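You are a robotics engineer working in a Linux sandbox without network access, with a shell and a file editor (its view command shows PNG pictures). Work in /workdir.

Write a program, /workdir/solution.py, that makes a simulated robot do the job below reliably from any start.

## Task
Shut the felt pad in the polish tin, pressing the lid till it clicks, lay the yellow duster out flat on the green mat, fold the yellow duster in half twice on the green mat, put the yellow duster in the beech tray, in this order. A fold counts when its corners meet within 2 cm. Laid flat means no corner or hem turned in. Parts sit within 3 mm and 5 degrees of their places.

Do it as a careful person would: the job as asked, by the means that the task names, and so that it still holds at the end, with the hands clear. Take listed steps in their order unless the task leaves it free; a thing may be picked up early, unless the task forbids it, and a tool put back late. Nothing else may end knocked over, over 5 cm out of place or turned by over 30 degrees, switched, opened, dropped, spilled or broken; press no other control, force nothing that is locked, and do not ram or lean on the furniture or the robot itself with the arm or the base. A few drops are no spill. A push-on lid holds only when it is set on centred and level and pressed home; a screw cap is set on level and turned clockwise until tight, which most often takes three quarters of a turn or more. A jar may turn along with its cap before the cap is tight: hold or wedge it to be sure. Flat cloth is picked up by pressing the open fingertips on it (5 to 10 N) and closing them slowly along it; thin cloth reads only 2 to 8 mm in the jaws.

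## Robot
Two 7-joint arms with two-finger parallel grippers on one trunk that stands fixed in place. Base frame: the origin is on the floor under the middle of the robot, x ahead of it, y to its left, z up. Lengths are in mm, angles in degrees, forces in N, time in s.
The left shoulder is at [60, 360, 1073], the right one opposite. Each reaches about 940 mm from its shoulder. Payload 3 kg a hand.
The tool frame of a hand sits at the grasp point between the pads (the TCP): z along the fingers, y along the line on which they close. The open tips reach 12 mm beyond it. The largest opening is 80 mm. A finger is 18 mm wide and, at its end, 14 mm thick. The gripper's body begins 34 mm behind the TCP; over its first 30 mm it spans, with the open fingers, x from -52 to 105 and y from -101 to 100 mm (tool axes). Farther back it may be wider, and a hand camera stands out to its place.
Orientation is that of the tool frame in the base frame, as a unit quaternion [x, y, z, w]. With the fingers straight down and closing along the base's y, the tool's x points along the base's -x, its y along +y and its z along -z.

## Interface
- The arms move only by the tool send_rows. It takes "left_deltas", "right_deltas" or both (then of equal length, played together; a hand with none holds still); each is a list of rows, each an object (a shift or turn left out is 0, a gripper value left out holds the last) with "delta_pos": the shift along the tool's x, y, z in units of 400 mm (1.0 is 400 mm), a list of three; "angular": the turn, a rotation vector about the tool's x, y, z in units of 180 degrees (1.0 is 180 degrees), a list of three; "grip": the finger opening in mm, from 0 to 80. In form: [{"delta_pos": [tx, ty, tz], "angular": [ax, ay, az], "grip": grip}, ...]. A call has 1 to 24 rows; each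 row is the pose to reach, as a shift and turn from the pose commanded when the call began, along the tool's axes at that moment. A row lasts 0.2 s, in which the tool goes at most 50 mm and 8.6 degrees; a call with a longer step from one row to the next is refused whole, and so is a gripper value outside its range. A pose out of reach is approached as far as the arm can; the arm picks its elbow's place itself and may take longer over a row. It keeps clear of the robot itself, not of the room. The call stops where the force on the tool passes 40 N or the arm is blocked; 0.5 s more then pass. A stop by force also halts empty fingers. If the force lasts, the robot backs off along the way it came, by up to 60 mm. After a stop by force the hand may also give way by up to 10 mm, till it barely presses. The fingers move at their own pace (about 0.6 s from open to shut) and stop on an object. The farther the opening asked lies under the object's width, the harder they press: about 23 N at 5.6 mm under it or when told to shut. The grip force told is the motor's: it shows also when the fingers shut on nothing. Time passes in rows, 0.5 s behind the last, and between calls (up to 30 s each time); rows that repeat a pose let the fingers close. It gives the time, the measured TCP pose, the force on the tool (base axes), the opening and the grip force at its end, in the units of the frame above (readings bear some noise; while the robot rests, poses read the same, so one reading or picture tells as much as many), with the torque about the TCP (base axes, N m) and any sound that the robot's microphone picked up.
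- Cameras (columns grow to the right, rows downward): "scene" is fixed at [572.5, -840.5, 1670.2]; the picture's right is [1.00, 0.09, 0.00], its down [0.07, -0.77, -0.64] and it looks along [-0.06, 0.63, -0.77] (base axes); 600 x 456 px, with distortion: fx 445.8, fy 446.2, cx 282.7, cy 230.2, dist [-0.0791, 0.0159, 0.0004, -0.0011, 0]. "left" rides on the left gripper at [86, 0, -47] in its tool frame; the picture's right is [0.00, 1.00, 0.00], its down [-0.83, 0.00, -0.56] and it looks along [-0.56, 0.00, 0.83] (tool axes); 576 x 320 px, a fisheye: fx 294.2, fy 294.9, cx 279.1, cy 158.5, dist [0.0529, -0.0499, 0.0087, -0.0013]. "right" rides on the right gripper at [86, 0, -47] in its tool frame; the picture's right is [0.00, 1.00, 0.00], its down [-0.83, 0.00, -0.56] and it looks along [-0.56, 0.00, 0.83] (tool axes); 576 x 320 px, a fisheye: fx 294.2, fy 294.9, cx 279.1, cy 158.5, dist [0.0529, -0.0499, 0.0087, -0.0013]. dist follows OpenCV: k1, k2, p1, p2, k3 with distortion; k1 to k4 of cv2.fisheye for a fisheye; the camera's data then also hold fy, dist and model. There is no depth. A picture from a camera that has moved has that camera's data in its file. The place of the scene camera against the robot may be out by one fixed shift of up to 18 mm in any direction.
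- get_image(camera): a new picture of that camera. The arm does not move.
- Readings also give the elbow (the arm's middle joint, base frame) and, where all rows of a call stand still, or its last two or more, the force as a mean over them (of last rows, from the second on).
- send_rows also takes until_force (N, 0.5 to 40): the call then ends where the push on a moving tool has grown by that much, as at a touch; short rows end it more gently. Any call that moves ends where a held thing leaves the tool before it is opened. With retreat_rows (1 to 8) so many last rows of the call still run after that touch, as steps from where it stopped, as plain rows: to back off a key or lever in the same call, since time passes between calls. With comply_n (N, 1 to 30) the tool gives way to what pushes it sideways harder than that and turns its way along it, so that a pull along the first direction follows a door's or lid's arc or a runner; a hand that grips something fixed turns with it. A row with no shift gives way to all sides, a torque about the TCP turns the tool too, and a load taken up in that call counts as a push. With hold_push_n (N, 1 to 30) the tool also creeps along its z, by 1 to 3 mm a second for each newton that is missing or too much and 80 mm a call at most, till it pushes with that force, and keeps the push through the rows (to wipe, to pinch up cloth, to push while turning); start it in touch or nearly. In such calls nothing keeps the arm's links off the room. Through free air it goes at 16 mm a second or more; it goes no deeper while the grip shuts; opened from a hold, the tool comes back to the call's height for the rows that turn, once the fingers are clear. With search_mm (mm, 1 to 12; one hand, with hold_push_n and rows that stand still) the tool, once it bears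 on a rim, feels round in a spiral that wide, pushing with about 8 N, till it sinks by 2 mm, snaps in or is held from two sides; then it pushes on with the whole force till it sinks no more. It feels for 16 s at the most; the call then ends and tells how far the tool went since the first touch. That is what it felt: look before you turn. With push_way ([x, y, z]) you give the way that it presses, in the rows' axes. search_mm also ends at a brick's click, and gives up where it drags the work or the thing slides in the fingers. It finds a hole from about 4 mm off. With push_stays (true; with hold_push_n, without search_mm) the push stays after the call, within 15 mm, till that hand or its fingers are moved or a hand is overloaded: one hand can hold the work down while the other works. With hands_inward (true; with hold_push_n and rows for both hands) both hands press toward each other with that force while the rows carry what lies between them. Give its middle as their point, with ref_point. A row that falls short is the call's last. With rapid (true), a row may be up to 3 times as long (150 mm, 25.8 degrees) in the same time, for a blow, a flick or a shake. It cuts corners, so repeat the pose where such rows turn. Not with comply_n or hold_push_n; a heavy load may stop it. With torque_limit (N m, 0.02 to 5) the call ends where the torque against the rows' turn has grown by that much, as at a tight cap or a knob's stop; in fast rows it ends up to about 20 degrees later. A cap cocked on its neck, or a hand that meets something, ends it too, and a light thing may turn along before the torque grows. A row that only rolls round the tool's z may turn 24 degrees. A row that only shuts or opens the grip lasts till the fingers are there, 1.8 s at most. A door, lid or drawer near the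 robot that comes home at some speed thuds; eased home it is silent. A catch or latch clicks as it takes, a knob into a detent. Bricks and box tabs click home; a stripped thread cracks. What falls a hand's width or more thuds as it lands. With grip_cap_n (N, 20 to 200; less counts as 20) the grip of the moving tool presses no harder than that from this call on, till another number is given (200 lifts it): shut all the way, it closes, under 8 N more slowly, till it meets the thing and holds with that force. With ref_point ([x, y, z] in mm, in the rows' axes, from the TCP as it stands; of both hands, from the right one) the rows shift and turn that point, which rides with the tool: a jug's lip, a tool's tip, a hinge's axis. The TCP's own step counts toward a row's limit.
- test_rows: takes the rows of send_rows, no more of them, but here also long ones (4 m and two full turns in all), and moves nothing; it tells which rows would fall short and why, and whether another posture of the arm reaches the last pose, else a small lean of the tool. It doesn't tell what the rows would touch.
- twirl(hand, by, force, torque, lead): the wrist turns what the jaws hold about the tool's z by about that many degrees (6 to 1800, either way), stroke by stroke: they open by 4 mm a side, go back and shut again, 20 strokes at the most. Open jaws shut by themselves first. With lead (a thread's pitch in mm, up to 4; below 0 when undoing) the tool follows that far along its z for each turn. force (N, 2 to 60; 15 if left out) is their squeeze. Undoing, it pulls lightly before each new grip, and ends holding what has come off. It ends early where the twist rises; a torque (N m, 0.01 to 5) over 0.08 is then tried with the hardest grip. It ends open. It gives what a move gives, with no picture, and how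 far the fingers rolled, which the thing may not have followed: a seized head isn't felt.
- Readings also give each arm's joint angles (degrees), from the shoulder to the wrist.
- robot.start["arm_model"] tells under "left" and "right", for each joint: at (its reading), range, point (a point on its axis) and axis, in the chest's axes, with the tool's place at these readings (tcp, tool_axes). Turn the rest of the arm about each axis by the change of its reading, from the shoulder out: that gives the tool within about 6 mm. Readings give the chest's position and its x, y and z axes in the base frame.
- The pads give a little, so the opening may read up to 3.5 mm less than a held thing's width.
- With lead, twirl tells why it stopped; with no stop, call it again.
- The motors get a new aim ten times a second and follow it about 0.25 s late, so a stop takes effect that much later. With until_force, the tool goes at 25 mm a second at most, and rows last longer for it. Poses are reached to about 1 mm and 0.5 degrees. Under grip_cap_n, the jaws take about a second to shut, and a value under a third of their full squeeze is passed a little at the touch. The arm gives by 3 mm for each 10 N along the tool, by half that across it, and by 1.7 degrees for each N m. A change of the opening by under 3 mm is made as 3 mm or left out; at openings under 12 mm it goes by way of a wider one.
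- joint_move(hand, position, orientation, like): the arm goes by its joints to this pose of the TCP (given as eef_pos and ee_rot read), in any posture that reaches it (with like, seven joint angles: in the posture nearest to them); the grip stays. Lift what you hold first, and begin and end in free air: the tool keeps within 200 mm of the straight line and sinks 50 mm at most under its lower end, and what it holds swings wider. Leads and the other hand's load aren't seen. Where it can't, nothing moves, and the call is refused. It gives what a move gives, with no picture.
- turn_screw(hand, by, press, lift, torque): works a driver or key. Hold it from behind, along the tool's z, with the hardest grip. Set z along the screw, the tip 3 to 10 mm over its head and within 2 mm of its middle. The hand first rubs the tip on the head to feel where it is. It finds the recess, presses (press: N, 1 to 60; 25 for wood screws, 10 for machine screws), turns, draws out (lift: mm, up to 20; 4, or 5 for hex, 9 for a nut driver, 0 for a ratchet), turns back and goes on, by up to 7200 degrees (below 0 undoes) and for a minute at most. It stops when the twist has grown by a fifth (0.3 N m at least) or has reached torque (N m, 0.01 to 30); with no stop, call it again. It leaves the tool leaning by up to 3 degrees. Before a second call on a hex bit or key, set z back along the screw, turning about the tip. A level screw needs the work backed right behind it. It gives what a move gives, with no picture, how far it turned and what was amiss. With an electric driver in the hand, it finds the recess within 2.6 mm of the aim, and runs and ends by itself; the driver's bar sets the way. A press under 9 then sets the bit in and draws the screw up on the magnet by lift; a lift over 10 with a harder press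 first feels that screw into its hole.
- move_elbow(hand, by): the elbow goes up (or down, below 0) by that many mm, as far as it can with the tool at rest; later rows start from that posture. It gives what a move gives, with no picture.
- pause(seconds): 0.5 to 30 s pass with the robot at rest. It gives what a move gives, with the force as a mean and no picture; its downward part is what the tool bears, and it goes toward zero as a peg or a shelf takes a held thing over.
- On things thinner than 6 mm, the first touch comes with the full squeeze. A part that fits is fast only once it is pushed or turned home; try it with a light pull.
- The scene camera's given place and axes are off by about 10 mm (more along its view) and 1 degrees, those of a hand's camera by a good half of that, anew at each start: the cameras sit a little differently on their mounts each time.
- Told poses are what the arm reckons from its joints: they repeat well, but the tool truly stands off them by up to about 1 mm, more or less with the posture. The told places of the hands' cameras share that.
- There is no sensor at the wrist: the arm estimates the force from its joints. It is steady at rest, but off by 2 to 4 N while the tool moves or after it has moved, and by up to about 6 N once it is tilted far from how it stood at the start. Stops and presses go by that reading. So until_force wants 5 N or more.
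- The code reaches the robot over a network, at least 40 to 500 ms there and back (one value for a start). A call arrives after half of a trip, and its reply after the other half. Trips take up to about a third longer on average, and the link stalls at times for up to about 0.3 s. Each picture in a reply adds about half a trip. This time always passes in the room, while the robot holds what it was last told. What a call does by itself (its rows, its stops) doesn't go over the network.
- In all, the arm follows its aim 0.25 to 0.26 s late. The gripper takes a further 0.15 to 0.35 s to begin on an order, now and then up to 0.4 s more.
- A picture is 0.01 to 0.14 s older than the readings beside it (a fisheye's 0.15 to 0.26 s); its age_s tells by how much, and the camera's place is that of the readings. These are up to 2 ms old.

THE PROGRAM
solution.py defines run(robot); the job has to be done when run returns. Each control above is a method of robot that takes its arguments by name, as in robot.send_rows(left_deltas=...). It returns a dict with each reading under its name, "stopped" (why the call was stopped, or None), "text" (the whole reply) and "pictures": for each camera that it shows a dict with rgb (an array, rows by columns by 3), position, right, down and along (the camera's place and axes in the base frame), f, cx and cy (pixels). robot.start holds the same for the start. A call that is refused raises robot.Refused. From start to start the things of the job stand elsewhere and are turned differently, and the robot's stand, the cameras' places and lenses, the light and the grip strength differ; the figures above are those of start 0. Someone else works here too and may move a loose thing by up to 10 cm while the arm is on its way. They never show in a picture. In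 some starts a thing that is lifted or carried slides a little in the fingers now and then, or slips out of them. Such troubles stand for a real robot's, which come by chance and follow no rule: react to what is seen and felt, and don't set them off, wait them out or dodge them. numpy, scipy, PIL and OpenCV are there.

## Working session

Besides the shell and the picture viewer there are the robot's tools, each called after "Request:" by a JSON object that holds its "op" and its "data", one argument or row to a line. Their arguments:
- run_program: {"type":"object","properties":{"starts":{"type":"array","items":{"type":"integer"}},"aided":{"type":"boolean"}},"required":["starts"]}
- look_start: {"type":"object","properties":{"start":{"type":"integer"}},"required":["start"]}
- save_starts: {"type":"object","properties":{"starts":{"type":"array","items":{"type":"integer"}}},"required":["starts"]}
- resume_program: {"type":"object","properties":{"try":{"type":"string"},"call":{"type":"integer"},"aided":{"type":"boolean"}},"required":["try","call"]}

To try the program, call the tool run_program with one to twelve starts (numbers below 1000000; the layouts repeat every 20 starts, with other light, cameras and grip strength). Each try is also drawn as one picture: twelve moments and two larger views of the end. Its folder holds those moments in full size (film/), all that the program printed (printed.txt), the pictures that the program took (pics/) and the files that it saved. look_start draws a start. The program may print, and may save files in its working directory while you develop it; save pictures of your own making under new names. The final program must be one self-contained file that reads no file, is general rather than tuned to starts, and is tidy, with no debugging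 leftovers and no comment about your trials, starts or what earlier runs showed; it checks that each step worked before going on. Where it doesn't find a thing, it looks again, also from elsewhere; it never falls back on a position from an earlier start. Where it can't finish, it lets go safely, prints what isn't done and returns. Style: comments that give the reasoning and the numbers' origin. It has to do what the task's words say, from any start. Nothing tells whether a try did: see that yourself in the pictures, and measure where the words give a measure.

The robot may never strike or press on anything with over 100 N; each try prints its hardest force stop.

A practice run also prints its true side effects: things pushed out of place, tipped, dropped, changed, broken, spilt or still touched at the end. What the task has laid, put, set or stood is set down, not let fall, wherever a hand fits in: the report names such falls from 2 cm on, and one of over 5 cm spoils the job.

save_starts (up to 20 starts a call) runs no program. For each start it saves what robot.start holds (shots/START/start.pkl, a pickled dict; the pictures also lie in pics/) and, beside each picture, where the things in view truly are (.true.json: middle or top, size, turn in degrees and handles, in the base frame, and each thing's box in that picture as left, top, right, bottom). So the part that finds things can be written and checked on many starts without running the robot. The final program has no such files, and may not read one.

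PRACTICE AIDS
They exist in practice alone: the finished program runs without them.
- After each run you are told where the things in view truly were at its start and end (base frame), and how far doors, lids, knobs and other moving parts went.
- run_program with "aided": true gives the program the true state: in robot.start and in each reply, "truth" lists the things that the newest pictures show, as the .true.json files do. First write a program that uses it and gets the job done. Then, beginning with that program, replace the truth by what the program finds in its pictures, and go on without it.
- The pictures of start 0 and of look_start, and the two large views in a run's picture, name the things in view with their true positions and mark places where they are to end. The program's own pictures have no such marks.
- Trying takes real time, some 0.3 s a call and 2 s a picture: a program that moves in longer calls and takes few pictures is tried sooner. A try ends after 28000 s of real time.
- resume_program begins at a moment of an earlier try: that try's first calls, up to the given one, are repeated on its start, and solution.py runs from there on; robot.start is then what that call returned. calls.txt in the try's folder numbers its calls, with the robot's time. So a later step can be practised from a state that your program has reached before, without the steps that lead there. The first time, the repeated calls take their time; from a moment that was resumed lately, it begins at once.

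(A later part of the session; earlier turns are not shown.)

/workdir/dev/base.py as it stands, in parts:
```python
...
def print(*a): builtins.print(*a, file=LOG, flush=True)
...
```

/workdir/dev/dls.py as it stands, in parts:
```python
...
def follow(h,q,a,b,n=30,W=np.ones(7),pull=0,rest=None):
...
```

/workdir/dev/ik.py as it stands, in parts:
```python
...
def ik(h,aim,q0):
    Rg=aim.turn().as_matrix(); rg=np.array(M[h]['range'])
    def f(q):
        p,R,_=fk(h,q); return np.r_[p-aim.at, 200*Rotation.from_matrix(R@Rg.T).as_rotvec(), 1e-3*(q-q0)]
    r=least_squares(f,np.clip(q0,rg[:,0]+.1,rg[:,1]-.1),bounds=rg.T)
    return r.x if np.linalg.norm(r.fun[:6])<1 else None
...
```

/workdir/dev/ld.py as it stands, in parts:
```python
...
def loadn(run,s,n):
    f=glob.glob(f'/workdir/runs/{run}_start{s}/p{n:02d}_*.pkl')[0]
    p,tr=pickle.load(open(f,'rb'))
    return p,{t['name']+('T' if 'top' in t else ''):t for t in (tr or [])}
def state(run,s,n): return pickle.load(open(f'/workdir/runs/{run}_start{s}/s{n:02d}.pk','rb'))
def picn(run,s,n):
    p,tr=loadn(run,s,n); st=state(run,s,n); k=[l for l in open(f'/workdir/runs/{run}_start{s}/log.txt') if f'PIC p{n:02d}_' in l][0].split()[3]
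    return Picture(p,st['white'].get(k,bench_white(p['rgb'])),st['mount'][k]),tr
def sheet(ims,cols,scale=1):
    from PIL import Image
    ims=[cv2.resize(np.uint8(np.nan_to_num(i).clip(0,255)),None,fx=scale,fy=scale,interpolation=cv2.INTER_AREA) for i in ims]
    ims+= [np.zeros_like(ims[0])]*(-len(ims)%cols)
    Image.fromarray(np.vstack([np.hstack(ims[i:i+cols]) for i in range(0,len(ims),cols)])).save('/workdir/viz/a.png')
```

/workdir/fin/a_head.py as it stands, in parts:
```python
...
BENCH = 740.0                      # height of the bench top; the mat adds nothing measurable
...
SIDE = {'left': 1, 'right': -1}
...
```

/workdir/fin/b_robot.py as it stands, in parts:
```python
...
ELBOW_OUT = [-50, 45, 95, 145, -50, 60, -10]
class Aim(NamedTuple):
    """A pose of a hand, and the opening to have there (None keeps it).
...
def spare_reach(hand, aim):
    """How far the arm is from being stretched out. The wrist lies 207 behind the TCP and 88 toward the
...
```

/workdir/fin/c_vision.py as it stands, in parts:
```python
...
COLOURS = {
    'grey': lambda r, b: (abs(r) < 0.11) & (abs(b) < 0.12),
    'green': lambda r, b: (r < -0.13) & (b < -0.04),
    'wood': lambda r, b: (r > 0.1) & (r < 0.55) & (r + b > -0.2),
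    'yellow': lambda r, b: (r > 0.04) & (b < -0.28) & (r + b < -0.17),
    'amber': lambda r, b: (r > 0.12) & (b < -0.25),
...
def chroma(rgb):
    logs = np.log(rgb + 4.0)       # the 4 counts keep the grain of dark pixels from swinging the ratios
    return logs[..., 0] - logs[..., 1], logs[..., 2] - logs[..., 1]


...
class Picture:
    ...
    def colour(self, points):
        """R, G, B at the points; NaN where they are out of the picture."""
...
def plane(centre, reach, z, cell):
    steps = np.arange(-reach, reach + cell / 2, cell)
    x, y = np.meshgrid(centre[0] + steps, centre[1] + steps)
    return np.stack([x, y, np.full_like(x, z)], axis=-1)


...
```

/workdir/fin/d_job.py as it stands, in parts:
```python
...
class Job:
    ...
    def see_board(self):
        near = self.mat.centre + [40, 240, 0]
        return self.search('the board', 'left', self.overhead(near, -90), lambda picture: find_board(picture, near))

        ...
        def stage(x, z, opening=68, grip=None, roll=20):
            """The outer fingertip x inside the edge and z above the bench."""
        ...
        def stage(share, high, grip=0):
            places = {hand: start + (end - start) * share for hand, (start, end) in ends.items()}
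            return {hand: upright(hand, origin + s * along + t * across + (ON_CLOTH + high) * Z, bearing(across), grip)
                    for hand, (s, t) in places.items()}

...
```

```bash
cd /workdir && cat > dev/dls2.py <<'E'
exec(open('/workdir/dev/dls.py').read().split("if __name__")[0])
def run(h,edge,y,lean,q0=None,roll=20):
    ready=Aim(np.array([edge+125,y+40*SIDE[h],960.]),-90*SIDE[h])
    q=np.array(q0,float) if q0 else ik(h,ready,np.array(ELBOW_OUT,float))
    st=[ready,stage(h,edge+45,y,70,lean,roll,68),stage(h,edge-29,y,25,lean,roll,68),stage(h,edge-29,y,-12,lean,roll,68),stage(h,edge+9,y,11,lean,roll,4),stage(h,edge+92,y,100,lean,10,4)]
    out=[]
    for a,b in zip(st,st[1:]):
        q,low,e=follow(h,q,a,b,12); out.append(np.int_(q).tolist())
    return out,[round(712-spare_reach(h,s)) for s in st]
for nm,a in (('FAIL',(248,-105,8.4,[-76,49,109,152,-53,62,-16])),('FAIL',(298,-192,0,[-81,76,105,149,-70,85,-20])),('ok',(248,-92,0,[-74,48,109,151,-53,62,-15])),('ok',(298,-135,0,[-78,49,105,148,-54,63,-23])),('ok',(348,-191,0,[-78,62,101,142,-64,75,-27])),('ok',(298,-105,8.4)),('ok',(248,-48,8.4)),('?',(248,-94,0)),('?',(248,-94,3)),('?',(248,-94,8.4))):
    print(nm,a[:3],*run('right',*a))
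E
python dev/dls2.py; grep -B3 -A8 "joint_move right" runs/038_start3/log.txt | head -14 | sed 's/F\[[^]]*\]//g' | cut -c1-220; grep -h " q\[" runs/038_start{0,1,9}/log.txt | grep -o " r \[.*" | sed 's/F\[[^]]*\]//g' | awk -F'q\\[' '{split($2,a,", "); if (a[4]>=160) print}'
```

```text
#235 t=335.5 hook/fly n=5  l [424.8, 45.6, 959.4]  o80.0 q[31, -1, 8, 138, 0, 43, -50]   
#236 joint_move left [-49, 41, 93, 135, -50, 60, -13]
#237 t=342.5 hook/fly n=11  r [423.8, -139.3, 960.2]  o80.0 q[-16, -16, 48, 148, 17, 43, -72]   
#238 joint_move right [-70, 47, 103, 144, -53, 62, -20]
#239 t=346.6 take_hems/hook n=4  l [371.7, 8.8, 832.0]  o68.0 q[-25, 36, 65, 143, -103, 31, 33] r [372.0, -100.6, 832.3]  o68.0 q[-48, 36, 74, 154, -107, 33, 26]   
#240 t=349.4 take_hems/hook n=7  l [299.5, 7.5, 752.5]  o68.0 q[-13, 46, 56, 145, -121, 40, 52] r [297.4, -102.5, 750.9]  o68.0 q[-33, 47, 60, 157, -127, 45, 46]   
#241 t=350.1 take_hems/hook n=1  l [298.3, 8.5, 750.7]  o68.0 q[-13, 47, 56, 145, -122, 41, 53] r [298.5, -101.2, 751.0]  o68.0 q[-33, 47, 60, 156, -127, 45, 45]   
#243 PIC p40_take_hems-hook left ([[285, 11, 740], [287, 16, 742], [598, 21, 742], [593, 15, 741]], 0.53, 756.0)
#244 t=353.4 take_hems/hook n=8  l [323.7, 8.0, 759.7]  o68.0 q[-15, 46, 56, 143, -119, 38, 48] r [324.2, -101.0, 759.7]  o68.0 q[-35, 46, 60, 154, -125, 41, 42]   
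#246 PIC p41_take_hems-hook left ([[293, 11, 748], [293, 17, 750], [598, 21, 742], [593, 15, 741]], 0.52, 756.0)
#247 t=356.7 take_hems/hook n=8  l [336.0, 7.8, 773.5]  o68.0 q[-17, 44, 57, 143, -116, 37, 45] r [335.8, -101.4, 773.9]  o68.0 q[-38, 44, 63, 154, -122, 40, 39]   
#249 PIC p42_take_hems-hook left ([[309, 10, 764], [309, 14, 772], [598, 21, 742], [593, 15, 741]], 0.51, 772.0)
--
#286 t=421.1 see_duster/fly n=7  r [477.6, -168.6, 1109.5]  o80.0   
 r [346.8, -191.4, 750.3]  o67.5 q[-61, 61, 64, 161, -127, 59, 20]   
 r [354.4, -190.2, 764.9]  o4.5 q[-63, 59, 67, 161, -124, 58, 19]   Traceback (most recent call last):
  File "/workdir/dev/dls2.py", line 1, in <module>
    exec(open('/workdir/dev/dls.py').read().split("if __name__")[0])
    ~~~~^^^^^^^^^^^^^^^^^^^^^^^^^^^^^^^^^^^^^^^^^^^^^^^^^^^^^^^^^^^^
  File "<string>", line 1
    exec(open('/workdir/dev/ik.py').read().split("
                                                 ^
SyntaxError: unterminated string literal (detected at line 1)
```

```bash
cd /workdir && sed -i '1s/.*/exec(open("\/workdir\/dev\/dls.py").read().rsplit("if __name__",1)[0])/' dev/dls2.py && python dev/dls2.py
```

```text
FAIL (248, -105, 8.4) [[-51, 30, 80, 160, -108, 31, 35], [-37, 37, 72, 165, -121, 42, 52], [-29, 44, 61, 162, -129, 47, 55], [-32, 42, 63, 162, -126, 45, 53], [-57, 28, 83, 159, -82, 24, 9]] [306, 224, 204, 227, 222, 248]
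FAIL (298, -192, 0) [[-76, 71, 82, 165, -113, 70, 4], [-73, 69, 71, 172, -126, 71, 15], [-67, 70, 62, 168, -134, 70, 19], [-69, 70, 65, 169, -131, 70, 17], [-75, 72, 87, 158, -96, 71, -4]] [311, 220, 187, 210, 207, 253]
ok (248, -92, 0) [[-41, 22, 79, 157, -92, 33, 30], [-24, 30, 69, 161, -103, 41, 49], [-16, 38, 59, 158, -112, 46, 54], [-19, 35, 61, 158, -109, 44, 51], [-49, 26, 84, 156, -71, 33, 7]] [314, 250, 228, 246, 243, 276]
ok (298, -135, 0) [[-53, 31, 79, 157, -98, 37, 21], [-42, 35, 71, 162, -111, 43, 39], [-34, 42, 61, 159, -119, 48, 43], [-36, 40, 63, 159, -116, 46, 40], [-58, 33, 82, 153, -77, 37, 0]] [333, 253, 221, 241, 238, 284]
ok (348, -191, 0) [[-70, 57, 81, 156, -107, 56, 4], [-67, 58, 73, 164, -120, 58, 17], [-61, 61, 64, 161, -127, 59, 20], [-63, 60, 67, 161, -124, 58, 18], [-70, 58, 84, 150, -89, 58, -8]] [357, 261, 221, 242, 240, 298]
ok (298, -105, 8.4) [[-52, 41, 76, 155, -108, 37, 24], [-44, 45, 70, 161, -121, 45, 40], [-37, 51, 61, 158, -128, 48, 43], [-39, 49, 63, 158, -126, 46, 41], [-56, 41, 79, 152, -85, 34, 4]] [347, 258, 229, 250, 247, 286]
ok (248, -48, 8.4) [[-36, 33, 75, 154, -103, 35, 36], [-23, 39, 68, 157, -114, 44, 53], [-17, 45, 60, 155, -121, 47, 56], [-19, 43, 62, 155, -119, 45, 54], [-42, 34, 77, 152, -82, 31, 15]] [340, 266, 247, 266, 262, 288]
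? (248, -94, 0) [[-45, 32, 82, 158, -95, 42, 30], [-29, 36, 72, 162, -105, 47, 47], [-21, 43, 62, 159, -113, 51, 51], [-24, 40, 64, 159, -111, 49, 49], [-51, 34, 85, 155, -77, 40, 10]] [313, 249, 227, 245, 242, 275]
? (248, -94, 3) [[-47, 34, 82, 159, -100, 40, 31], [-32, 38, 73, 162, -110, 47, 48], [-24, 44, 62, 159, -118, 51, 52], [-27, 42, 65, 160, -116, 49, 50], [-53, 36, 84, 156, -81, 38, 10]] [313, 242, 220, 240, 236, 268]
? (248, -94, 8.4) [[-51, 38, 81, 160, -108, 38, 32], [-37, 43, 72, 164, -120, 47, 49], [-30, 49, 62, 161, -128, 51, 52], [-32, 46, 65, 161, -125, 49, 50], [-56, 37, 83, 157, -86, 33, 12]] [313, 232, 212, 234, 230, 256]
```

```bash
cd /workdir && sed -n '/PIC p17/,/PIC p20/p' runs/038_start17/log.txt | cut -c1-170 | sed 's/(\[\[.*//' ; python - <<'E'
exec(open('/workdir/dev/ld.py').read())
for run,s,ns,k in (('038',17,range(14,21),'felt pad'),('037',9,range(20,25),'red tin lid'),('036',2,range(20,24),'red tin lid'),('038',4,range(14,20),'felt pad')):
    for n in ns:
        try: p,tr=loadn(run,s,n); print(run,s,n,glob.glob(f'/workdir/runs/{run}_start{s}/p{n:02d}*')[0].split('/')[-1][4:-4],tr.get(k,{}).get('centre'))
        except Exception as e: pass
ims=[]
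for f in sorted(glob.glob('/workdir/runs/038_start17/p*see_board.pkl')):
    n=int(f.split('/')[-1][1:3]); pic,tr=picn('038',17,n); st=state('038',17,n)
    g=plane(np.array([600,350,0]),300,BENCH+20,1.5); c=pic.colour(g); r,b=chroma(c)
    ims+=[c[::-1], np.dstack([COLOURS['wood'](r,b),COLOURS['green'](r,b),COLOURS['grey'](r,b)])[::-1]*255.]
sheet(ims[:8],4)
E
```

```text
#52 PIC p17_approach-close_look right 
#53 t=61.0 take/travel n=2  r [729.5, -189.7, 818.2] F[4, 0, -1] o56.0   
#54 t=61.8 try_pad/take n=1  r [729.2, -189.5, 795.6] F[1, 0, 0] o56.0   
#55 t=62.5 try_pad/take n=1  r [729.1, -189.5, 793.4] F[1, 0, -1] o56.0   
#56 t=63.2 try_pad/take n=1  r [730.0, -190.1, 794.8] F[1, -1, 0] o56.0   
#57 t=65.6 try_pad/take n=9 {'until_force': 10} r [729.1, -189.5, 762.9] F[2, 0, 1] o56.0   
#58 t=68.6 try_pad/take n=1 {'grip_cap_n': 20} r [729.1, -189.4, 762.9] F[2, 0, 1] o0.0   
#59 t=69.7 free_right_hand/release n=1 {'grip_cap_n': 40} r [729.1, -189.4, 762.9] F[2, 0, 1] o16.0   
#60 t=70.7 release/rise n=2  r [729.0, -190.0, 816.7] F[0, 0, -2] o16.0   
#61 t=71.8 try_pad/take n=1 {'grip_cap_n': 40} r [729.1, -189.9, 817.2] F[1, -1, -2] o56.0   
#62 t=72.8 close_look/travel n=2  r [762.7, -167.2, 818.3] F[0, -1, -2] o56.0   
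#64 PIC p18_approach-close_look right 
#65 t=75.5 close_look/travel n=4  r [798.1, -207.3, 817.9] F[2, -1, 1] o56.0   
#67 PIC p19_approach-close_look right 
#68 t=77.7 take/travel n=2  r [777.6, -242.2, 818.0] F[2, -1, -1] o56.0   
#69 t=78.6 try_pad/take n=1  r [778.4, -241.5, 794.8] F[1, -1, -1] o56.0   
#70 t=79.3 try_pad/take n=1  r [778.3, -242.6, 795.1] F[0, -1, 0] o56.0   
#71 t=80.1 try_pad/take n=1  r [777.6, -241.9, 794.0] F[1, -2, -1] o56.0   
#72 t=82.2 try_pad/take n=8 {'until_force': 10} r [777.4, -242.7, 762.3] F[2, -2, 0] o56.0   
#73 t=84.0 try_pad/take n=1 {'grip_cap_n': 20} r [777.4, -242.7, 762.4] F[2, -1, 0] o37.0   
#74 t=85.1 travel/rise n=2  r [777.4, -242.4, 818.0] F[0, -1, -1] o37.0   
#75 t=88.0 close_look/travel n=12  r [779.7, -29.3, 817.3] F[0, -1, -2] o37.0   
#77 PIC p20_approach-close_look right 
038 17 14 put_pad_in_tin-seek [731.0, -191.0, 749.0]
038 17 15 put_pad_in_tin-seek [731.0, -191.0, 749.0]
038 17 16 put_pad_in_tin-seek [731.0, -191.0, 749.0]
038 17 17 approach-close_look [731.0, -191.0, 749.0]
038 17 18 approach-close_look [780.0, -243.0, 749.0]
038 17 19 approach-close_look [780.0, -243.0, 749.0]
038 17 20 approach-close_look [780.0, -30.0, 805.0]
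037 9 20 try_pad-close_look [808.0, -505.0, 748.0]
037 9 21 approach-close_look [808.0, -505.0, 748.0]
037 9 22 approach-close_look [744.0, -484.0, 748.0]
037 9 23 approach-close_look [744.0, -484.0, 748.0]
037 9 24 approach-close_look [793.0, -178.0, 809.0]
036 2 20 try_pad-close_look [789.0, -214.0, 748.0]
036 2 21 approach-close_look [789.0, -214.0, 748.0]
036 2 22 approach-close_look [857.0, -168.0, 748.0]
036 2 23 approach-close_look [857.0, -168.0, 748.0]
038 4 14 put_pad_in_tin-seek [892.0, -272.0, 749.0]
038 4 15 put_pad_in_tin-seek [892.0, -272.0, 749.0]
038 4 16 put_pad_in_tin-seek [892.0, -272.0, 749.0]
038 4 17 approach-close_look [941.0, -289.0, 749.0]
```

View /workdir/viz/a.png

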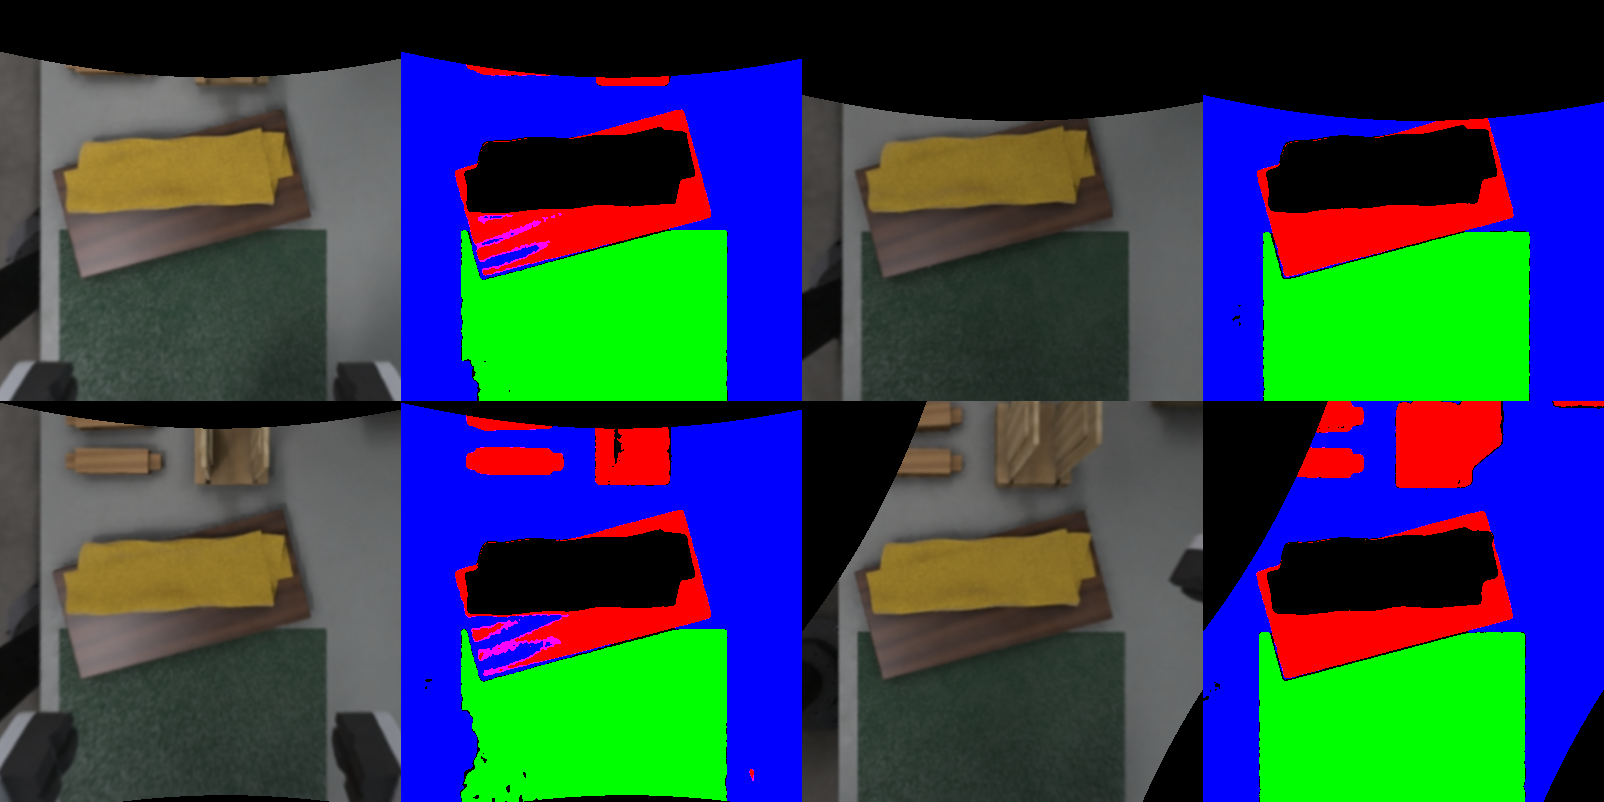

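```bash
cd /workdir; ls; ls fin dev; wc -l fin/*; cat fin/a_head.py fin/b_robot.py
```

```text
__pycache__
dev
fin
pics
runs
shots
solution.py
start0
viz
dev:
base.py
cam.py
col.py
dls.py
dls2.py
drawlay.py
e1.py
e10.py
e11.py
e12.py
e13.py
e14.py
e15.py
e16.py
e17.py
e2.py
e3.py
e4.py
e5.py
e6.py
e7.py
e8.py
e9.py
ed.py
ik.py
layouts.py
ld.py
lib1.py
lib2.py
lib3.py
lib4.py
lib5.py
mk.sh
mont.py
mp.py
q.py
rep.py
shim.py
t1.py
t2.py
t3.py
t4.py
t5.py
t6.py
t7.py
t8.py
t9.py
top.py
tv.py
v.py
var.py
x1.py
x2.py
x3.py
x4.py
zs.py

fin:
a_head.py
b_robot.py
c_vision.py
d_job.py
  106 fin/a_head.py
  136 fin/b_robot.py
  304 fin/c_vision.py
  685 fin/d_job.py
 1231 total
"""Shut the felt pad in the polish tin; lay the duster flat on the mat, fold it twice, put it in the tray.

Everything is located with the two hand cameras, which are first calibrated against the mat's edges.
Lengths are in mm and angles in degrees, in the base frame. The bench and the mat are square to the
robot, with the mat's tray side to the right (-y) and its board side to the left (+y).
"""
from typing import NamedTuple

import cv2
import numpy as np
from scipy.ndimage import gaussian_filter1d
from scipy.optimize import least_squares
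from scipy.spatial.transform import Rotation

# Sizes of the things, as measured on them. Places are never assumed.
BENCH = 740.0                      # height of the bench top; the mat adds nothing measurable
MAT = 420.0, 400.0                 # along x and along y
TRAY_SIDE, TRAY_HIGH, TRAY_WALL, TRAY_FLOOR = 236.0, 26.0, 7.0, 6.0
BOARD, BOARD_HIGH = (360.0, 170.0), 20.0
TIN_RADIUS, TIN_HIGH, TIN_MOUTH, TIN_RED = 28.0, 40.2, 24.8, 26.5   # mouth: inner radius; red: height of the paint
LID_RADIUS, LID_HIGH, SHUT_HIGH = 28.7, 14.5, 44.5                  # shut: height of the tin with its lid home
PAD_RADIUS, PAD_HIGH = 20.0, 15.2
CLOTH = 304.0                      # side of the duster when it lies flat

TIP, FINGER = 12.0, 14.0           # the tips reach this far beyond the TCP and are this thick
HANDS = ('left', 'right')
SIDE = {'left': 1, 'right': -1}
X, Y, Z = np.eye(3)


class Unfinished(Exception):
    """A step could not be completed."""


class OutOfReach(Unfinished):
    """An arm could not follow its line."""


# ---------------------------------------------------------------- geometry

def flat(p):
    return np.array([p[0], p[1], 0.0])


def length(v):
    return float(np.linalg.norm(v))


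def unit(v):
    return flat(v) / length(flat(v))


def heading(angle):
    """Level unit vector, or one per angle."""
    a = np.radians(angle)
    return np.stack([np.cos(a), np.sin(a), np.zeros_like(a)], axis=-1)


def bearing(v):
    return float(np.degrees(np.arctan2(v[1], v[0])))


def left_of(v):
    return np.array([-v[1], v[0], 0.0])


def wrap(angle, period):
    return (angle + period / 2) % period - period / 2


class Box:
    """A level rectangle, `long` along its angle and `wide` across it."""

    def __init__(self, centre, angle, long, wide):
        self.centre, self.angle, self.long, self.wide = flat(centre), float(angle), float(long), float(wide)
        self.along, self.across = heading(self.angle), heading(self.angle + 90)

    @classmethod
    def around(cls, points, near=0.0):
        """The smallest box around the points, with its angle within 45 degrees of `near`."""
        centre, size, angle = cv2.minAreaRect(np.float32(points[:, :2]))
        turned = near + wrap(angle - near, 90)
        swap = round((angle - turned) / 90) % 2
        return cls(centre, turned, size[swap], size[1 - swap])

    def toward(self, other, share):
        return Box(self.centre + (other.centre - self.centre) * share, self.angle + (other.angle - self.angle) * share,
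                   self.long, self.wide)

    def corners(self):
        return np.array([self.centre + a * self.long / 2 * self.along + b * self.wide / 2 * self.across
                         for a, b in ((-1, -1), (1, -1), (1, 1), (-1, 1))])

    def gap(self, point):
        """Distance of a point from the box, negative inside it."""
        return -cv2.pointPolygonTest(np.float32(self.corners()[:, :2]), (float(point[0]), float(point[1])), True)

    def rim(self, count=60):
        """Points along the four sides, with their outward normals."""
        corners = self.corners()
        share = np.linspace(0.03, 0.97, count)[:, None]
        sides = list(zip(corners, np.roll(corners, -1, axis=0)))
        return (np.vstack([p + (q - p) * share for p, q in sides]),
                np.vstack([np.tile(-left_of(unit(q - p)), (count, 1)) for p, q in sides]))


# ---------------------------------------------------------------- the arms

DOWN = Rotation.from_quat([0, 1, 0, 0])
# Joint angles with the elbow swung outward. From there a hand rolls near the trunk without straightening its wrist.
ELBOW_OUT = [-50, 45, 95, 145, -50, 60, -10]


class Aim(NamedTuple):
    """A pose of a hand, and the opening to have there (None keeps it).

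    At yaw 0 the camera is on the robot's side of the fingers. A positive pitch swings the fingers
    toward the camera's side; roll swings them along the line on which they close."""
    at: np.ndarray
    yaw: float
    roll: float = 0.0
    pitch: float = 0.0
    grip: float = None

    def turn(self):
        return Rotation.from_euler('ZXY', self[1:4], degrees=True) * DOWN

    def shifted(self, by):
        return self._replace(at=self.at + by)

    def toward(self, other, share):
        return Aim(*(a + (b - a) * share for a, b in zip(self[:4], other[:4])), other.grip)


def shoulder(hand):
    return np.array([60.0, 360.0 * SIDE[hand], 1073.0])


def spare_reach(hand, aim):
    """How far the arm is from being stretched out. The wrist lies 207 behind the TCP and 88 toward the
    shoulder, and gets 712 from the shoulder."""
    along = aim.turn().apply(Z)
    out = aim.at - shoulder(hand)
    out -= along * (out @ along)
    return 712 - length(aim.at - 207 * along - 88 * out / length(out) - shoulder(hand))


class Arms:
    """Moves in the base frame. Every call starts from the measured pose, so no error is carried along."""

    def __init__(self, robot):
        self.robot, self.state = robot, robot.start

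    def pose(self, hand):
        at = np.array(self.state[hand + '_eef_pos'], float)
        yaw, roll, pitch = (Rotation.from_quat(self.state[hand + '_ee_rot']) * DOWN.inv()).as_euler('ZXY', degrees=True)
        middle = bearing(at - shoulder(hand)) - 45 * SIDE[hand]      # the middle of the last joint's range
        return Aim(at, middle + wrap(yaw - middle, 360), roll, pitch)

    def opening(self, hand):
        return self.state[hand + '_opening']

    def play(self, rows, **options):
        """One call; each row maps hands to aims. Returns whether it ended at a touch that was asked for."""
        for hand in rows[0]:
            start = self.pose(hand)
            back = start.turn().inv()
            options[hand + '_deltas'] = [
                {'delta_pos': list(back.apply(aim.at - start.at) / 400),
                 'angular': list((back * aim.turn()).as_rotvec() / np.pi),
                 **({} if aim.grip is None else {'grip': float(aim.grip)})} for aim in (row[hand] for row in rows)]
        self.state = self.robot.send_rows(**options)
        stopped = self.state['stopped']
        if stopped and 'as was asked' not in stopped:
            raise Unfinished(f'a move was stopped ({stopped})')
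        return bool(stopped)

    def rows(self, stages, step, turn):
        """Straight lines through the stages, in rows of at most `step` mm and `turn` degrees."""
        rows, last = [], {hand: self.pose(hand) for hand in stages[0]}
        for stage in stages:
            count = int(np.ceil(max(max(length(aim.at - last[hand].at) / step,
                                        length(np.subtract(aim[1:4], last[hand][1:4])) / turn, 1)
                                    for hand, aim in stage.items())))
            rows += [{hand: last[hand].toward(aim, (i + 1) / count) for hand, aim in stage.items()} for i in range(count)]
            last = stage
        return rows

    def miss(self, stage):
        return max(length(aim.at - self.pose(hand).at) for hand, aim in stage.items())

    def move(self, *stages, step=40.0, turn=7.5, within=3.0):
        """Through free air, to within so many mm of the last stage."""
        rows = self.rows(stages, step, turn)
        while rows:
            # An arm that lags or fell short at the end of a call first catches up with its line.
            rows = self.rows(rows[:1], 45.0, 8.0) + rows[1:]
            self.play(rows[:24])
            rows = rows[24:]
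        for _ in range(2):
            if self.miss(stages[-1]) > within:
                self.play(self.rows(stages[-1:], 20.0, 4.0)[:24])
        if self.miss(stages[-1]) > within + 6:
            raise OutOfReach('a place is out of reach')

    def swing(self, hand, aim):
        """By the joints, into a known posture. The hand may sink by 50 mm on the way, so both ends must be high."""
        self.state = self.robot.joint_move(hand=hand, position=list(aim.at), orientation=list(aim.turn().as_quat()), like=ELBOW_OUT)
        if self.state['stopped']:
            raise Unfinished(f"a move was stopped ({self.state['stopped']})")

    def fly(self, hand, aim, within):
        """To a high place: first up, then in a straight line or, if the wrist gets stuck on that, by the joints."""
        self.rise(hand, min(aim.at[2], BENCH + 140))
        try:
            self.move({hand: aim}, within=within)
        except OutOfReach:
            self.rise(hand, BENCH + 200)
            self.swing(hand, aim._replace(at=flat(aim.at) + max(aim.at[2], BENCH + 220) * Z))
            self.move({hand: aim}, within=within)

    def rise(self, hand, z):
        pose = self.pose(hand)
        if pose.at[2] < z - 5:
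            self.move({hand: pose.shifted((z - pose.at[2]) * Z)}, within=20)

    def feel(self, stage, force=7):
        """Slowly toward the stage; returns whether something was touched on the way."""
        return self.play(self.rows([stage], 4.0, 4.0), until_force=force)

    def grip(self, hands, opening, cap=40):
        self.state = self.robot.send_rows(**{hand + '_deltas': [{'grip': opening}] for hand in hands}, grip_cap_n=cap)

    def lift(self, hands, by):
        self.move({hand: self.pose(hand).shifted(by * Z) for hand in hands})

    def shot(self, hand):
        """The fisheyes' pictures are a quarter of a second old, so the arm first comes to rest."""
        self.state = self.robot.pause(seconds=0.5)
        return self.robot.get_image(camera=hand)['pictures'][hand]
```

```bash
cd /workdir; cat fin/c_vision.py
```

```text
# ---------------------------------------------------------------- pictures

# Colours are told apart by r = log(R/G) and b = log(B/G), taken relative to the grey bench, which
# neither exposure nor shadow changes much. Typical (r, b): mat (-0.3, -0.2), tray (0.3, -0.3),
# board (0.2, -0.1), duster (0.2, -0.65), inside of the tin (0.35, -0.75), lid and tin (0.8, -0.1).
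COLOURS = {
    'grey': lambda r, b: (abs(r) < 0.11) & (abs(b) < 0.12),
    'green': lambda r, b: (r < -0.13) & (b < -0.04),
    'wood': lambda r, b: (r > 0.1) & (r < 0.55) & (r + b > -0.2),
    'yellow': lambda r, b: (r > 0.04) & (b < -0.28) & (r + b < -0.17),
    'amber': lambda r, b: (r > 0.12) & (b < -0.25),
    'pale': lambda r, b: (abs(r) < 0.22) & (abs(b) < 0.28),
    'red': lambda r, b: (r > 0.35) & (b > -0.4),
}
# Edges are located in plain sums of R, G and B, in which blur moves an edge to neither side.
LIGHT, REDNESS, WARMTH, DARK_RED = np.ones(3) / 3, np.array([1, -1, 0.0]), np.array([1, 0, -1.0]), np.array([-1, 0, 0.0])
NO_BLUE = np.array([2 / 3, 0, -1])           # high for both the amber and the black inside the tin, low for steel


def chroma(rgb):
    logs = np.log(rgb + 4.0)       # the 4 counts keep the grain of dark pixels from swinging the ratios
    return logs[..., 0] - logs[..., 1], logs[..., 2] - logs[..., 1]


def bench_white(rgb):
    """Gains that make the bench grey: it is the commonest bright, nearly neutral colour in a wide view."""
    smooth = cv2.GaussianBlur(np.float32(rgb), (0, 0), 2)
    r, b = chroma(smooth)
    mode = np.zeros(2)
    for radius in (0.22, 0.16, 0.12, 0.08, 0.06):
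        weight = (np.hypot(r - mode[0], b - mode[1]) < radius) * smooth[..., 1] ** 2 + 1e-9
        mode = np.array([np.average(r, weights=weight), np.average(b, weights=weight)])
    return np.float32([np.exp(-mode[0]), 1, np.exp(-mode[1])])


class Picture:
    """A picture from a hand's fisheye camera, read at points of the base frame."""

    def __init__(self, shot, white, mount):
        self.shot = shot
        self.rgb = cv2.GaussianBlur(np.float32(shot['rgb']), (0, 0), 0.8) * white
        self.remount(mount)

    def remount(self, mount):
        """mount: how the camera truly sits against its told place, as a shift and a turn in its own axes."""
        told = np.array([self.shot['right'], self.shot['down'], self.shot['along']], float)
        self.origin = np.array(self.shot['position'], float) + mount[:3] @ told
        self.axes = Rotation.from_rotvec(mount[3:], degrees=True).as_matrix() @ told

    def sight(self, points):
        """The points in the camera's own axes."""
        return (points - self.origin) @ self.axes.T

    def colour(self, points):
        """R, G, B at the points; NaN where they are out of the picture."""
        shot, q = self.shot, self.sight(points)
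        off = np.hypot(q[..., 0], q[..., 1]) + 1e-9
        angle = np.arctan2(off, q[..., 2])
        scale = angle * (1 + sum(k * angle ** (2 * i + 2) for i, k in enumerate(shot['dist']))) / off
        column = np.where(angle < 1.15, shot['f'] * scale * q[..., 0] + shot['cx'], -9)   # the lens model's range
        row = shot['fy'] * scale * q[..., 1] + shot['cy']
        shape = (-1, column.shape[-1])
        values = cv2.remap(self.rgb, np.float32(column).reshape(shape), np.float32(row).reshape(shape),
                           cv2.INTER_LINEAR, borderMode=cv2.BORDER_CONSTANT, borderValue=(np.nan,) * 3)
        return values.reshape(q.shape)

    def in_plain_view(self, points):
        """Whether all points are in the picture and above the open fingers, which begin 17 degrees under its axis."""
        q = self.sight(points)
        behind_finger = (q[:, 1] > 0.29 * q[:, 2]) & (abs(q[:, 0]) > 0.25 * q[:, 2])
        return not (behind_finger.any() or np.isnan(self.colour(points)).any())

    def shows(self, name, points):
        return COLOURS[name](*chroma(self.colour(points)))

    def blobs(self, name, centre, reach, z, cell=2.0):
        """Outlines (level points) of the patches of a colour on the plane z around a place, largest first."""
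        grid = plane(centre, reach, z, cell)
        mask = cv2.morphologyEx(np.uint8(self.shows(name, grid)), cv2.MORPH_OPEN, np.ones((3, 3), np.uint8))
        contours = cv2.findContours(mask, cv2.RETR_EXTERNAL, cv2.CHAIN_APPROX_NONE)[0]
        return [grid[c[:, 0, 1], c[:, 0, 0]] * [1, 1, 0] for c in sorted(contours, key=cv2.contourArea, reverse=True)]

    def edges(self, channel, points, normals, reach):
        """Where, along each normal, the channel falls most steeply, and how steeply (0 where unseen)."""
        pixel = np.median(np.linalg.norm(points - self.origin, axis=1)) / self.shot['f']
        steps = np.arange(-reach - 3 * pixel, reach + 3 * pixel, pixel / 3)
        profile = self.colour(points[:, None] + steps[:, None] * normals[:, None]) @ channel
        fall = np.nan_to_num(-gaussian_filter1d(profile, 2.5, axis=1, order=1, mode='nearest')) * 3
        peak = np.argmax(fall[:, 9:-9], axis=1) + 9
        before, top, after = (fall[np.arange(len(points)), peak + k] for k in (-1, 0, 1))
        shift = np.clip((after - before) / (2 * np.maximum(2 * top - before - after, 1e-6)), -1, 1)
        return steps[peak] + shift * pixel / 3, top

    def silhouette(self, points, normals, low, high):
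        """An upright wall shows its foot on the side that faces the camera, and its top on the other."""
        facing = np.sum((self.origin - points) * normals, axis=1) > 0
        return points + np.where(facing, low, high)[:, None] * Z


def plane(centre, reach, z, cell):
    steps = np.arange(-reach, reach + cell / 2, cell)
    x, y = np.meshgrid(centre[0] + steps, centre[1] + steps)
    return np.stack([x, y, np.full_like(x, z)], axis=-1)


def area(outline):
    return cv2.contourArea(np.float32(outline[:, :2]))


def robust_fit(design, offsets, scale):
    """Least squares that gives up on the points that lie well over `scale` off. Also marks those that fit."""
    fit = np.zeros(design.shape[1])
    for widen in (8, 4, 2, 1, 1, 1):
        weight = 1 / (1 + ((offsets - design @ fit) / (scale * widen)) ** 2)
        fit = np.linalg.lstsq(design * weight[:, None], offsets * weight, rcond=1e-3)[0]
    return fit, abs(offsets - design @ fit) < 2 * scale


# ---------------------------------------------------------------- finding the things

def find_mat(pictures, centre, reach):
    """Rough extent of the mat: the bounds of the large green patches. Things on it only cut into its sides."""
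    patches = [o for p in pictures for o in p.blobs('green', centre, reach, BENCH, 4.0)[:1] if area(o) > 200 ** 2]
    if not patches:
        return None
    points = np.vstack(patches)
    low, high = np.percentile(points, 2, axis=0), np.percentile(points, 98, axis=0)
    return Box((low + high) / 2, 0, *MAT)


def calibrate(pictures, mat):
    """Fit both cameras' mounts and the mat's place so that all pictures agree on where the mat's sides are.

    The told camera places are out by some 6 mm and 0.6 degrees, several times what the lid and the hems
    allow. Turning the hand between pictures separates a camera's shift from the mat's; changing its height
    separates shift from tilt. Returns the mounts, the mat and the typical miss in pixels."""
    guess = np.concatenate([np.zeros(12), mat.centre[:2]])
    for reach in (24, 5):
        points, normals = mat.rim()
        seen = []
        for hand, picture in pictures:
            offset, steep = picture.edges(DARK_RED, points + BENCH * Z, normals, reach)
            found = points + BENCH * Z + offset[:, None] * normals
            keep = (steep > 3) & picture.shows('green', found - 7 * normals) & picture.shows('grey', found + 7 * normals)
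            seen.append((HANDS.index(hand), picture, picture.sight(found[keep]), normals[keep], points[keep] - mat.centre))

        def misses(trial):
            parts = [0.2 * trial[:12] / np.tile([6, 6, 6, 0.6, 0.6, 0.6], 2)]     # a weak pull to the told places
            for index, picture, rays, outward, rim in seen:
                picture.remount(trial[6 * index:6 * index + 6])
                rays = rays @ picture.axes
                rays = rays * ((BENCH - picture.origin[2]) / rays[:, 2:])
                miss = np.sum((picture.origin + rays - flat(trial[12:]) - rim) * outward, axis=1)
                parts.append(miss * picture.shot['f'] / np.linalg.norm(rays, axis=1))
            return np.concatenate(parts)

        for scale in (4.0, 0.5):
            guess = least_squares(misses, guess, loss='cauchy', f_scale=scale).x
        left = abs(misses(guess)[12:])
        mat = Box(guess[12:], 0, *MAT)
    return dict(zip(HANDS, guess[:12].reshape(2, 6))), mat, np.median(left) if len(left) > 300 else np.inf


def find_bench_edge(pictures, mat):
    """x of the bench's near edge: the drop in brightness beyond the grey strip in front of the mat."""
    points = mat.centre + BENCH * Z - (mat.long / 2 + 28) * X + np.linspace(-200, 200, 80)[:, None] * Y
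    found = []
    for picture in pictures:
        offset, steep = picture.edges(LIGHT, points, np.tile(-X, (len(points), 1)), 18)
        edge = points - offset[:, None] * X
        found += list(edge[(steep > 4) & picture.shows('grey', edge + 7 * X), 0])
    return float(np.median(found)) if len(found) > 20 else None


def find_tray(picture, near, reach=350):
    for outline in picture.blobs('wood', near, reach, BENCH + TRAY_HIGH / 2):
        box = Box.around(outline)
        if max(abs(box.long - TRAY_SIDE), abs(box.wide - TRAY_SIDE)) > 30:
            continue
        for search in (14, 5):
            box = Box(box.centre, box.angle, TRAY_SIDE, TRAY_SIDE)
            points, normals = box.rim(40)
            offset, steep = picture.edges(WARMTH, picture.silhouette(points, normals, BENCH, BENCH + TRAY_HIGH), normals, search)
            lever = np.cross(points - box.centre, normals)[:, 2] * np.radians(1)
            keep = steep > 2
            fit, good = robust_fit(np.c_[normals[:, :2], lever, np.ones(len(lever))][keep], offset[keep], 1.2)
            box = Box(box.centre + flat(fit), box.angle + fit[2], TRAY_SIDE, TRAY_SIDE)
        if good.sum() > 70:
            return box
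    return None


def find_board(picture, near):
    """The rectangle that covers most wood and least bench or mat. What the duster hides counts for nothing."""
    def best(centre, reach, cell, angles):
        fits = []
        for angle in angles:
            grid = plane(np.zeros(3), reach, 0, cell) @ [heading(angle), heading(angle + 90), Z] + centre + (BENCH + BOARD_HIGH) * Z
            r, b = chroma(picture.colour(grid))
            wood, bare = COLOURS['wood'](r, b), COLOURS['grey'](r, b) | COLOURS['green'](r, b)
            size = int(BOARD[0] / cell), int(BOARD[1] / cell)
            wood, bare = (cv2.blur(np.float32(mask), size, borderType=cv2.BORDER_CONSTANT) for mask in (wood, bare))
            peak = np.unravel_index(np.argmax(wood - bare), wood.shape)
            fits.append((wood[peak], bare[peak], Box(grid[peak], angle, *BOARD)))
        return max(fits, key=lambda fit: fit[0] - fit[1])

    board = best(near, 400, 170 / 35, range(-40, 41, 4))[2]
    wood, bare, board = best(board.centre, 205, 170 / 85, board.angle + np.arange(-4, 4.1, 0.5))
    return board if wood > 0.3 and bare < 0.07 and picture.in_plain_view(board.corners() + (BENCH + BOARD_HIGH) * Z) else None


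def find_duster(picture, near, high):
    """Outline of the duster, taken to lie so high above the bench, or None."""
    patches = picture.blobs('yellow', near, 400, BENCH + high, 1.5)
    return patches[0] if patches and area(patches[0]) > 110 ** 2 else None


def corners_of(outline):
    """The points that lie farthest along the box's diagonals: near right, far right, far left, near left."""
    box = Box.around(outline)
    return np.array([outline[np.argmax(outline @ (a * box.along + b * box.across))]
                     for a, b in ((-1, -1), (1, -1), (1, 1), (-1, 1))])


class Ring(NamedTuple):
    """An outline of a round thing: an upright wall from `foot` to `top` above the bench, across which `channel` falls."""
    radius: float
    foot: float
    top: float
    channel: np.ndarray
    near_only: bool = False        # only the side toward the camera shows it


class Round(NamedTuple):
    """A round thing shows a disc of its colour that stands out by `contrast` in a sum of the logs of R, G and B."""
    radius: float
    high: float
    colour: str
    logs: tuple
    contrast: float
    rings: list


TIN_WALL = [Ring(TIN_RADIUS, 0, 0, REDNESS, True), Ring(TIN_RADIUS, TIN_RED, TIN_RED, -REDNESS, True)]
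TIN_RINGS = TIN_WALL + [Ring(TIN_MOUTH, TIN_HIGH, TIN_HIGH, NO_BLUE)]
ROUND = {
    'pad': Round(PAD_RADIUS, PAD_HIGH, 'pale', (0.5, 0.5, 0), 0.06, [Ring(PAD_RADIUS, PAD_HIGH, PAD_HIGH, LIGHT)]),
    'lid': Round(LID_RADIUS, LID_HIGH, 'red', (1, -2, 1), 0.3, [Ring(LID_RADIUS, 0, LID_HIGH, REDNESS)]),
    'empty tin': Round(TIN_MOUTH, TIN_HIGH, 'amber', (0, 1, -1), 0.2, TIN_RINGS),
    'filled tin': Round(PAD_RADIUS, TIN_HIGH - 2, 'pale', (0.5, 0.5, 0), 0.06, TIN_RINGS),
    'shut tin': Round(LID_RADIUS, SHUT_HIGH, 'red', (1, -2, 1), 0.3,
                      [Ring(LID_RADIUS, SHUT_HIGH - LID_HIGH, SHUT_HIGH, REDNESS)]),
}


def discs(picture, thing, near, reach):
    """Places where a disc of the thing's size stands out on most sides, the clearest first."""
    grid = plane(near, reach, BENCH + thing.high, 2.0)
    value = cv2.GaussianBlur(np.log(picture.colour(grid) + 4) @ thing.logs, (0, 0), 0.8)

    def around(radius):
        shifts = np.int_(np.round(radius / 2 * heading(np.arange(0.0, 360, 30))[:, :2]))
        return np.array([np.roll(value, shift, (1, 0)) for shift in shifts])

    # The weakest third of the directions is left out: the thing's own wall shows there.
    contrast = np.sort(np.nan_to_num(around(thing.radius - 5) - around(thing.radius + 5)), axis=0)[4:].mean(axis=0) \
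        * (np.sort(np.nan_to_num(value - around(thing.radius + 5)), axis=0)[4] > thing.contrast)
    peaks = (contrast > thing.contrast) & (contrast == cv2.dilate(contrast, np.ones((21, 21), np.uint8)))
    peaks &= cv2.blur(np.float32(picture.shows(thing.colour, grid)), (9, 9)) > 0.6
    return [flat(p) for p in grid[peaks][np.argsort(-contrast[peaks])]]


def fit_rings(picture, centre, rings):
    """Centre of a round thing from its outlines, and the share of their points that agree with it."""
    normals = heading(np.arange(0.0, 360, 5))
    pixel = length(picture.origin - centre - BENCH * Z) / picture.shot['f']
    for search in (8.0, 4.0, 2.0):
        toward = flat(picture.origin - centre)
        facing = normals @ toward > max(TIN_RADIUS + 8, 0.35 * length(toward))     # from straight above, no wall shows
        design, offsets, total = [], [], 0
        for ring in rings:
            if ring.near_only and not facing.any():
                continue
            chosen = normals[facing] if ring.near_only else normals
            points = picture.silhouette(centre + ring.radius * chosen, chosen, BENCH + ring.foot, BENCH + ring.top)
            offset, steep = picture.edges(ring.channel, points, chosen, search)
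            keep = steep > max(1.5, 0.25 * np.percentile(steep, 75))
            design.append(chosen[keep, :2])
            offsets.append(offset[keep])
            total += len(chosen)
        if not total:
            return centre, 0.0
        fit, good = robust_fit(np.vstack(design), np.concatenate(offsets), 0.3 * pixel + search / 5)
        centre = centre + flat(fit)
    return centre, good.sum() / total


def find_round(picture, name, near, reach):
    """Centre of the pad, the lid or the tin, or None. Discs propose places; the outlines decide."""
    fits = [fit_rings(picture, place, ROUND[name].rings) for place in discs(picture, ROUND[name], near, reach)[:12]]
    centre, share = max(fits, key=lambda fit: fit[1], default=(None, 0))
    return centre if share > 0.62 else None      # a like thing of another height agrees in three fifths of the points at most
```

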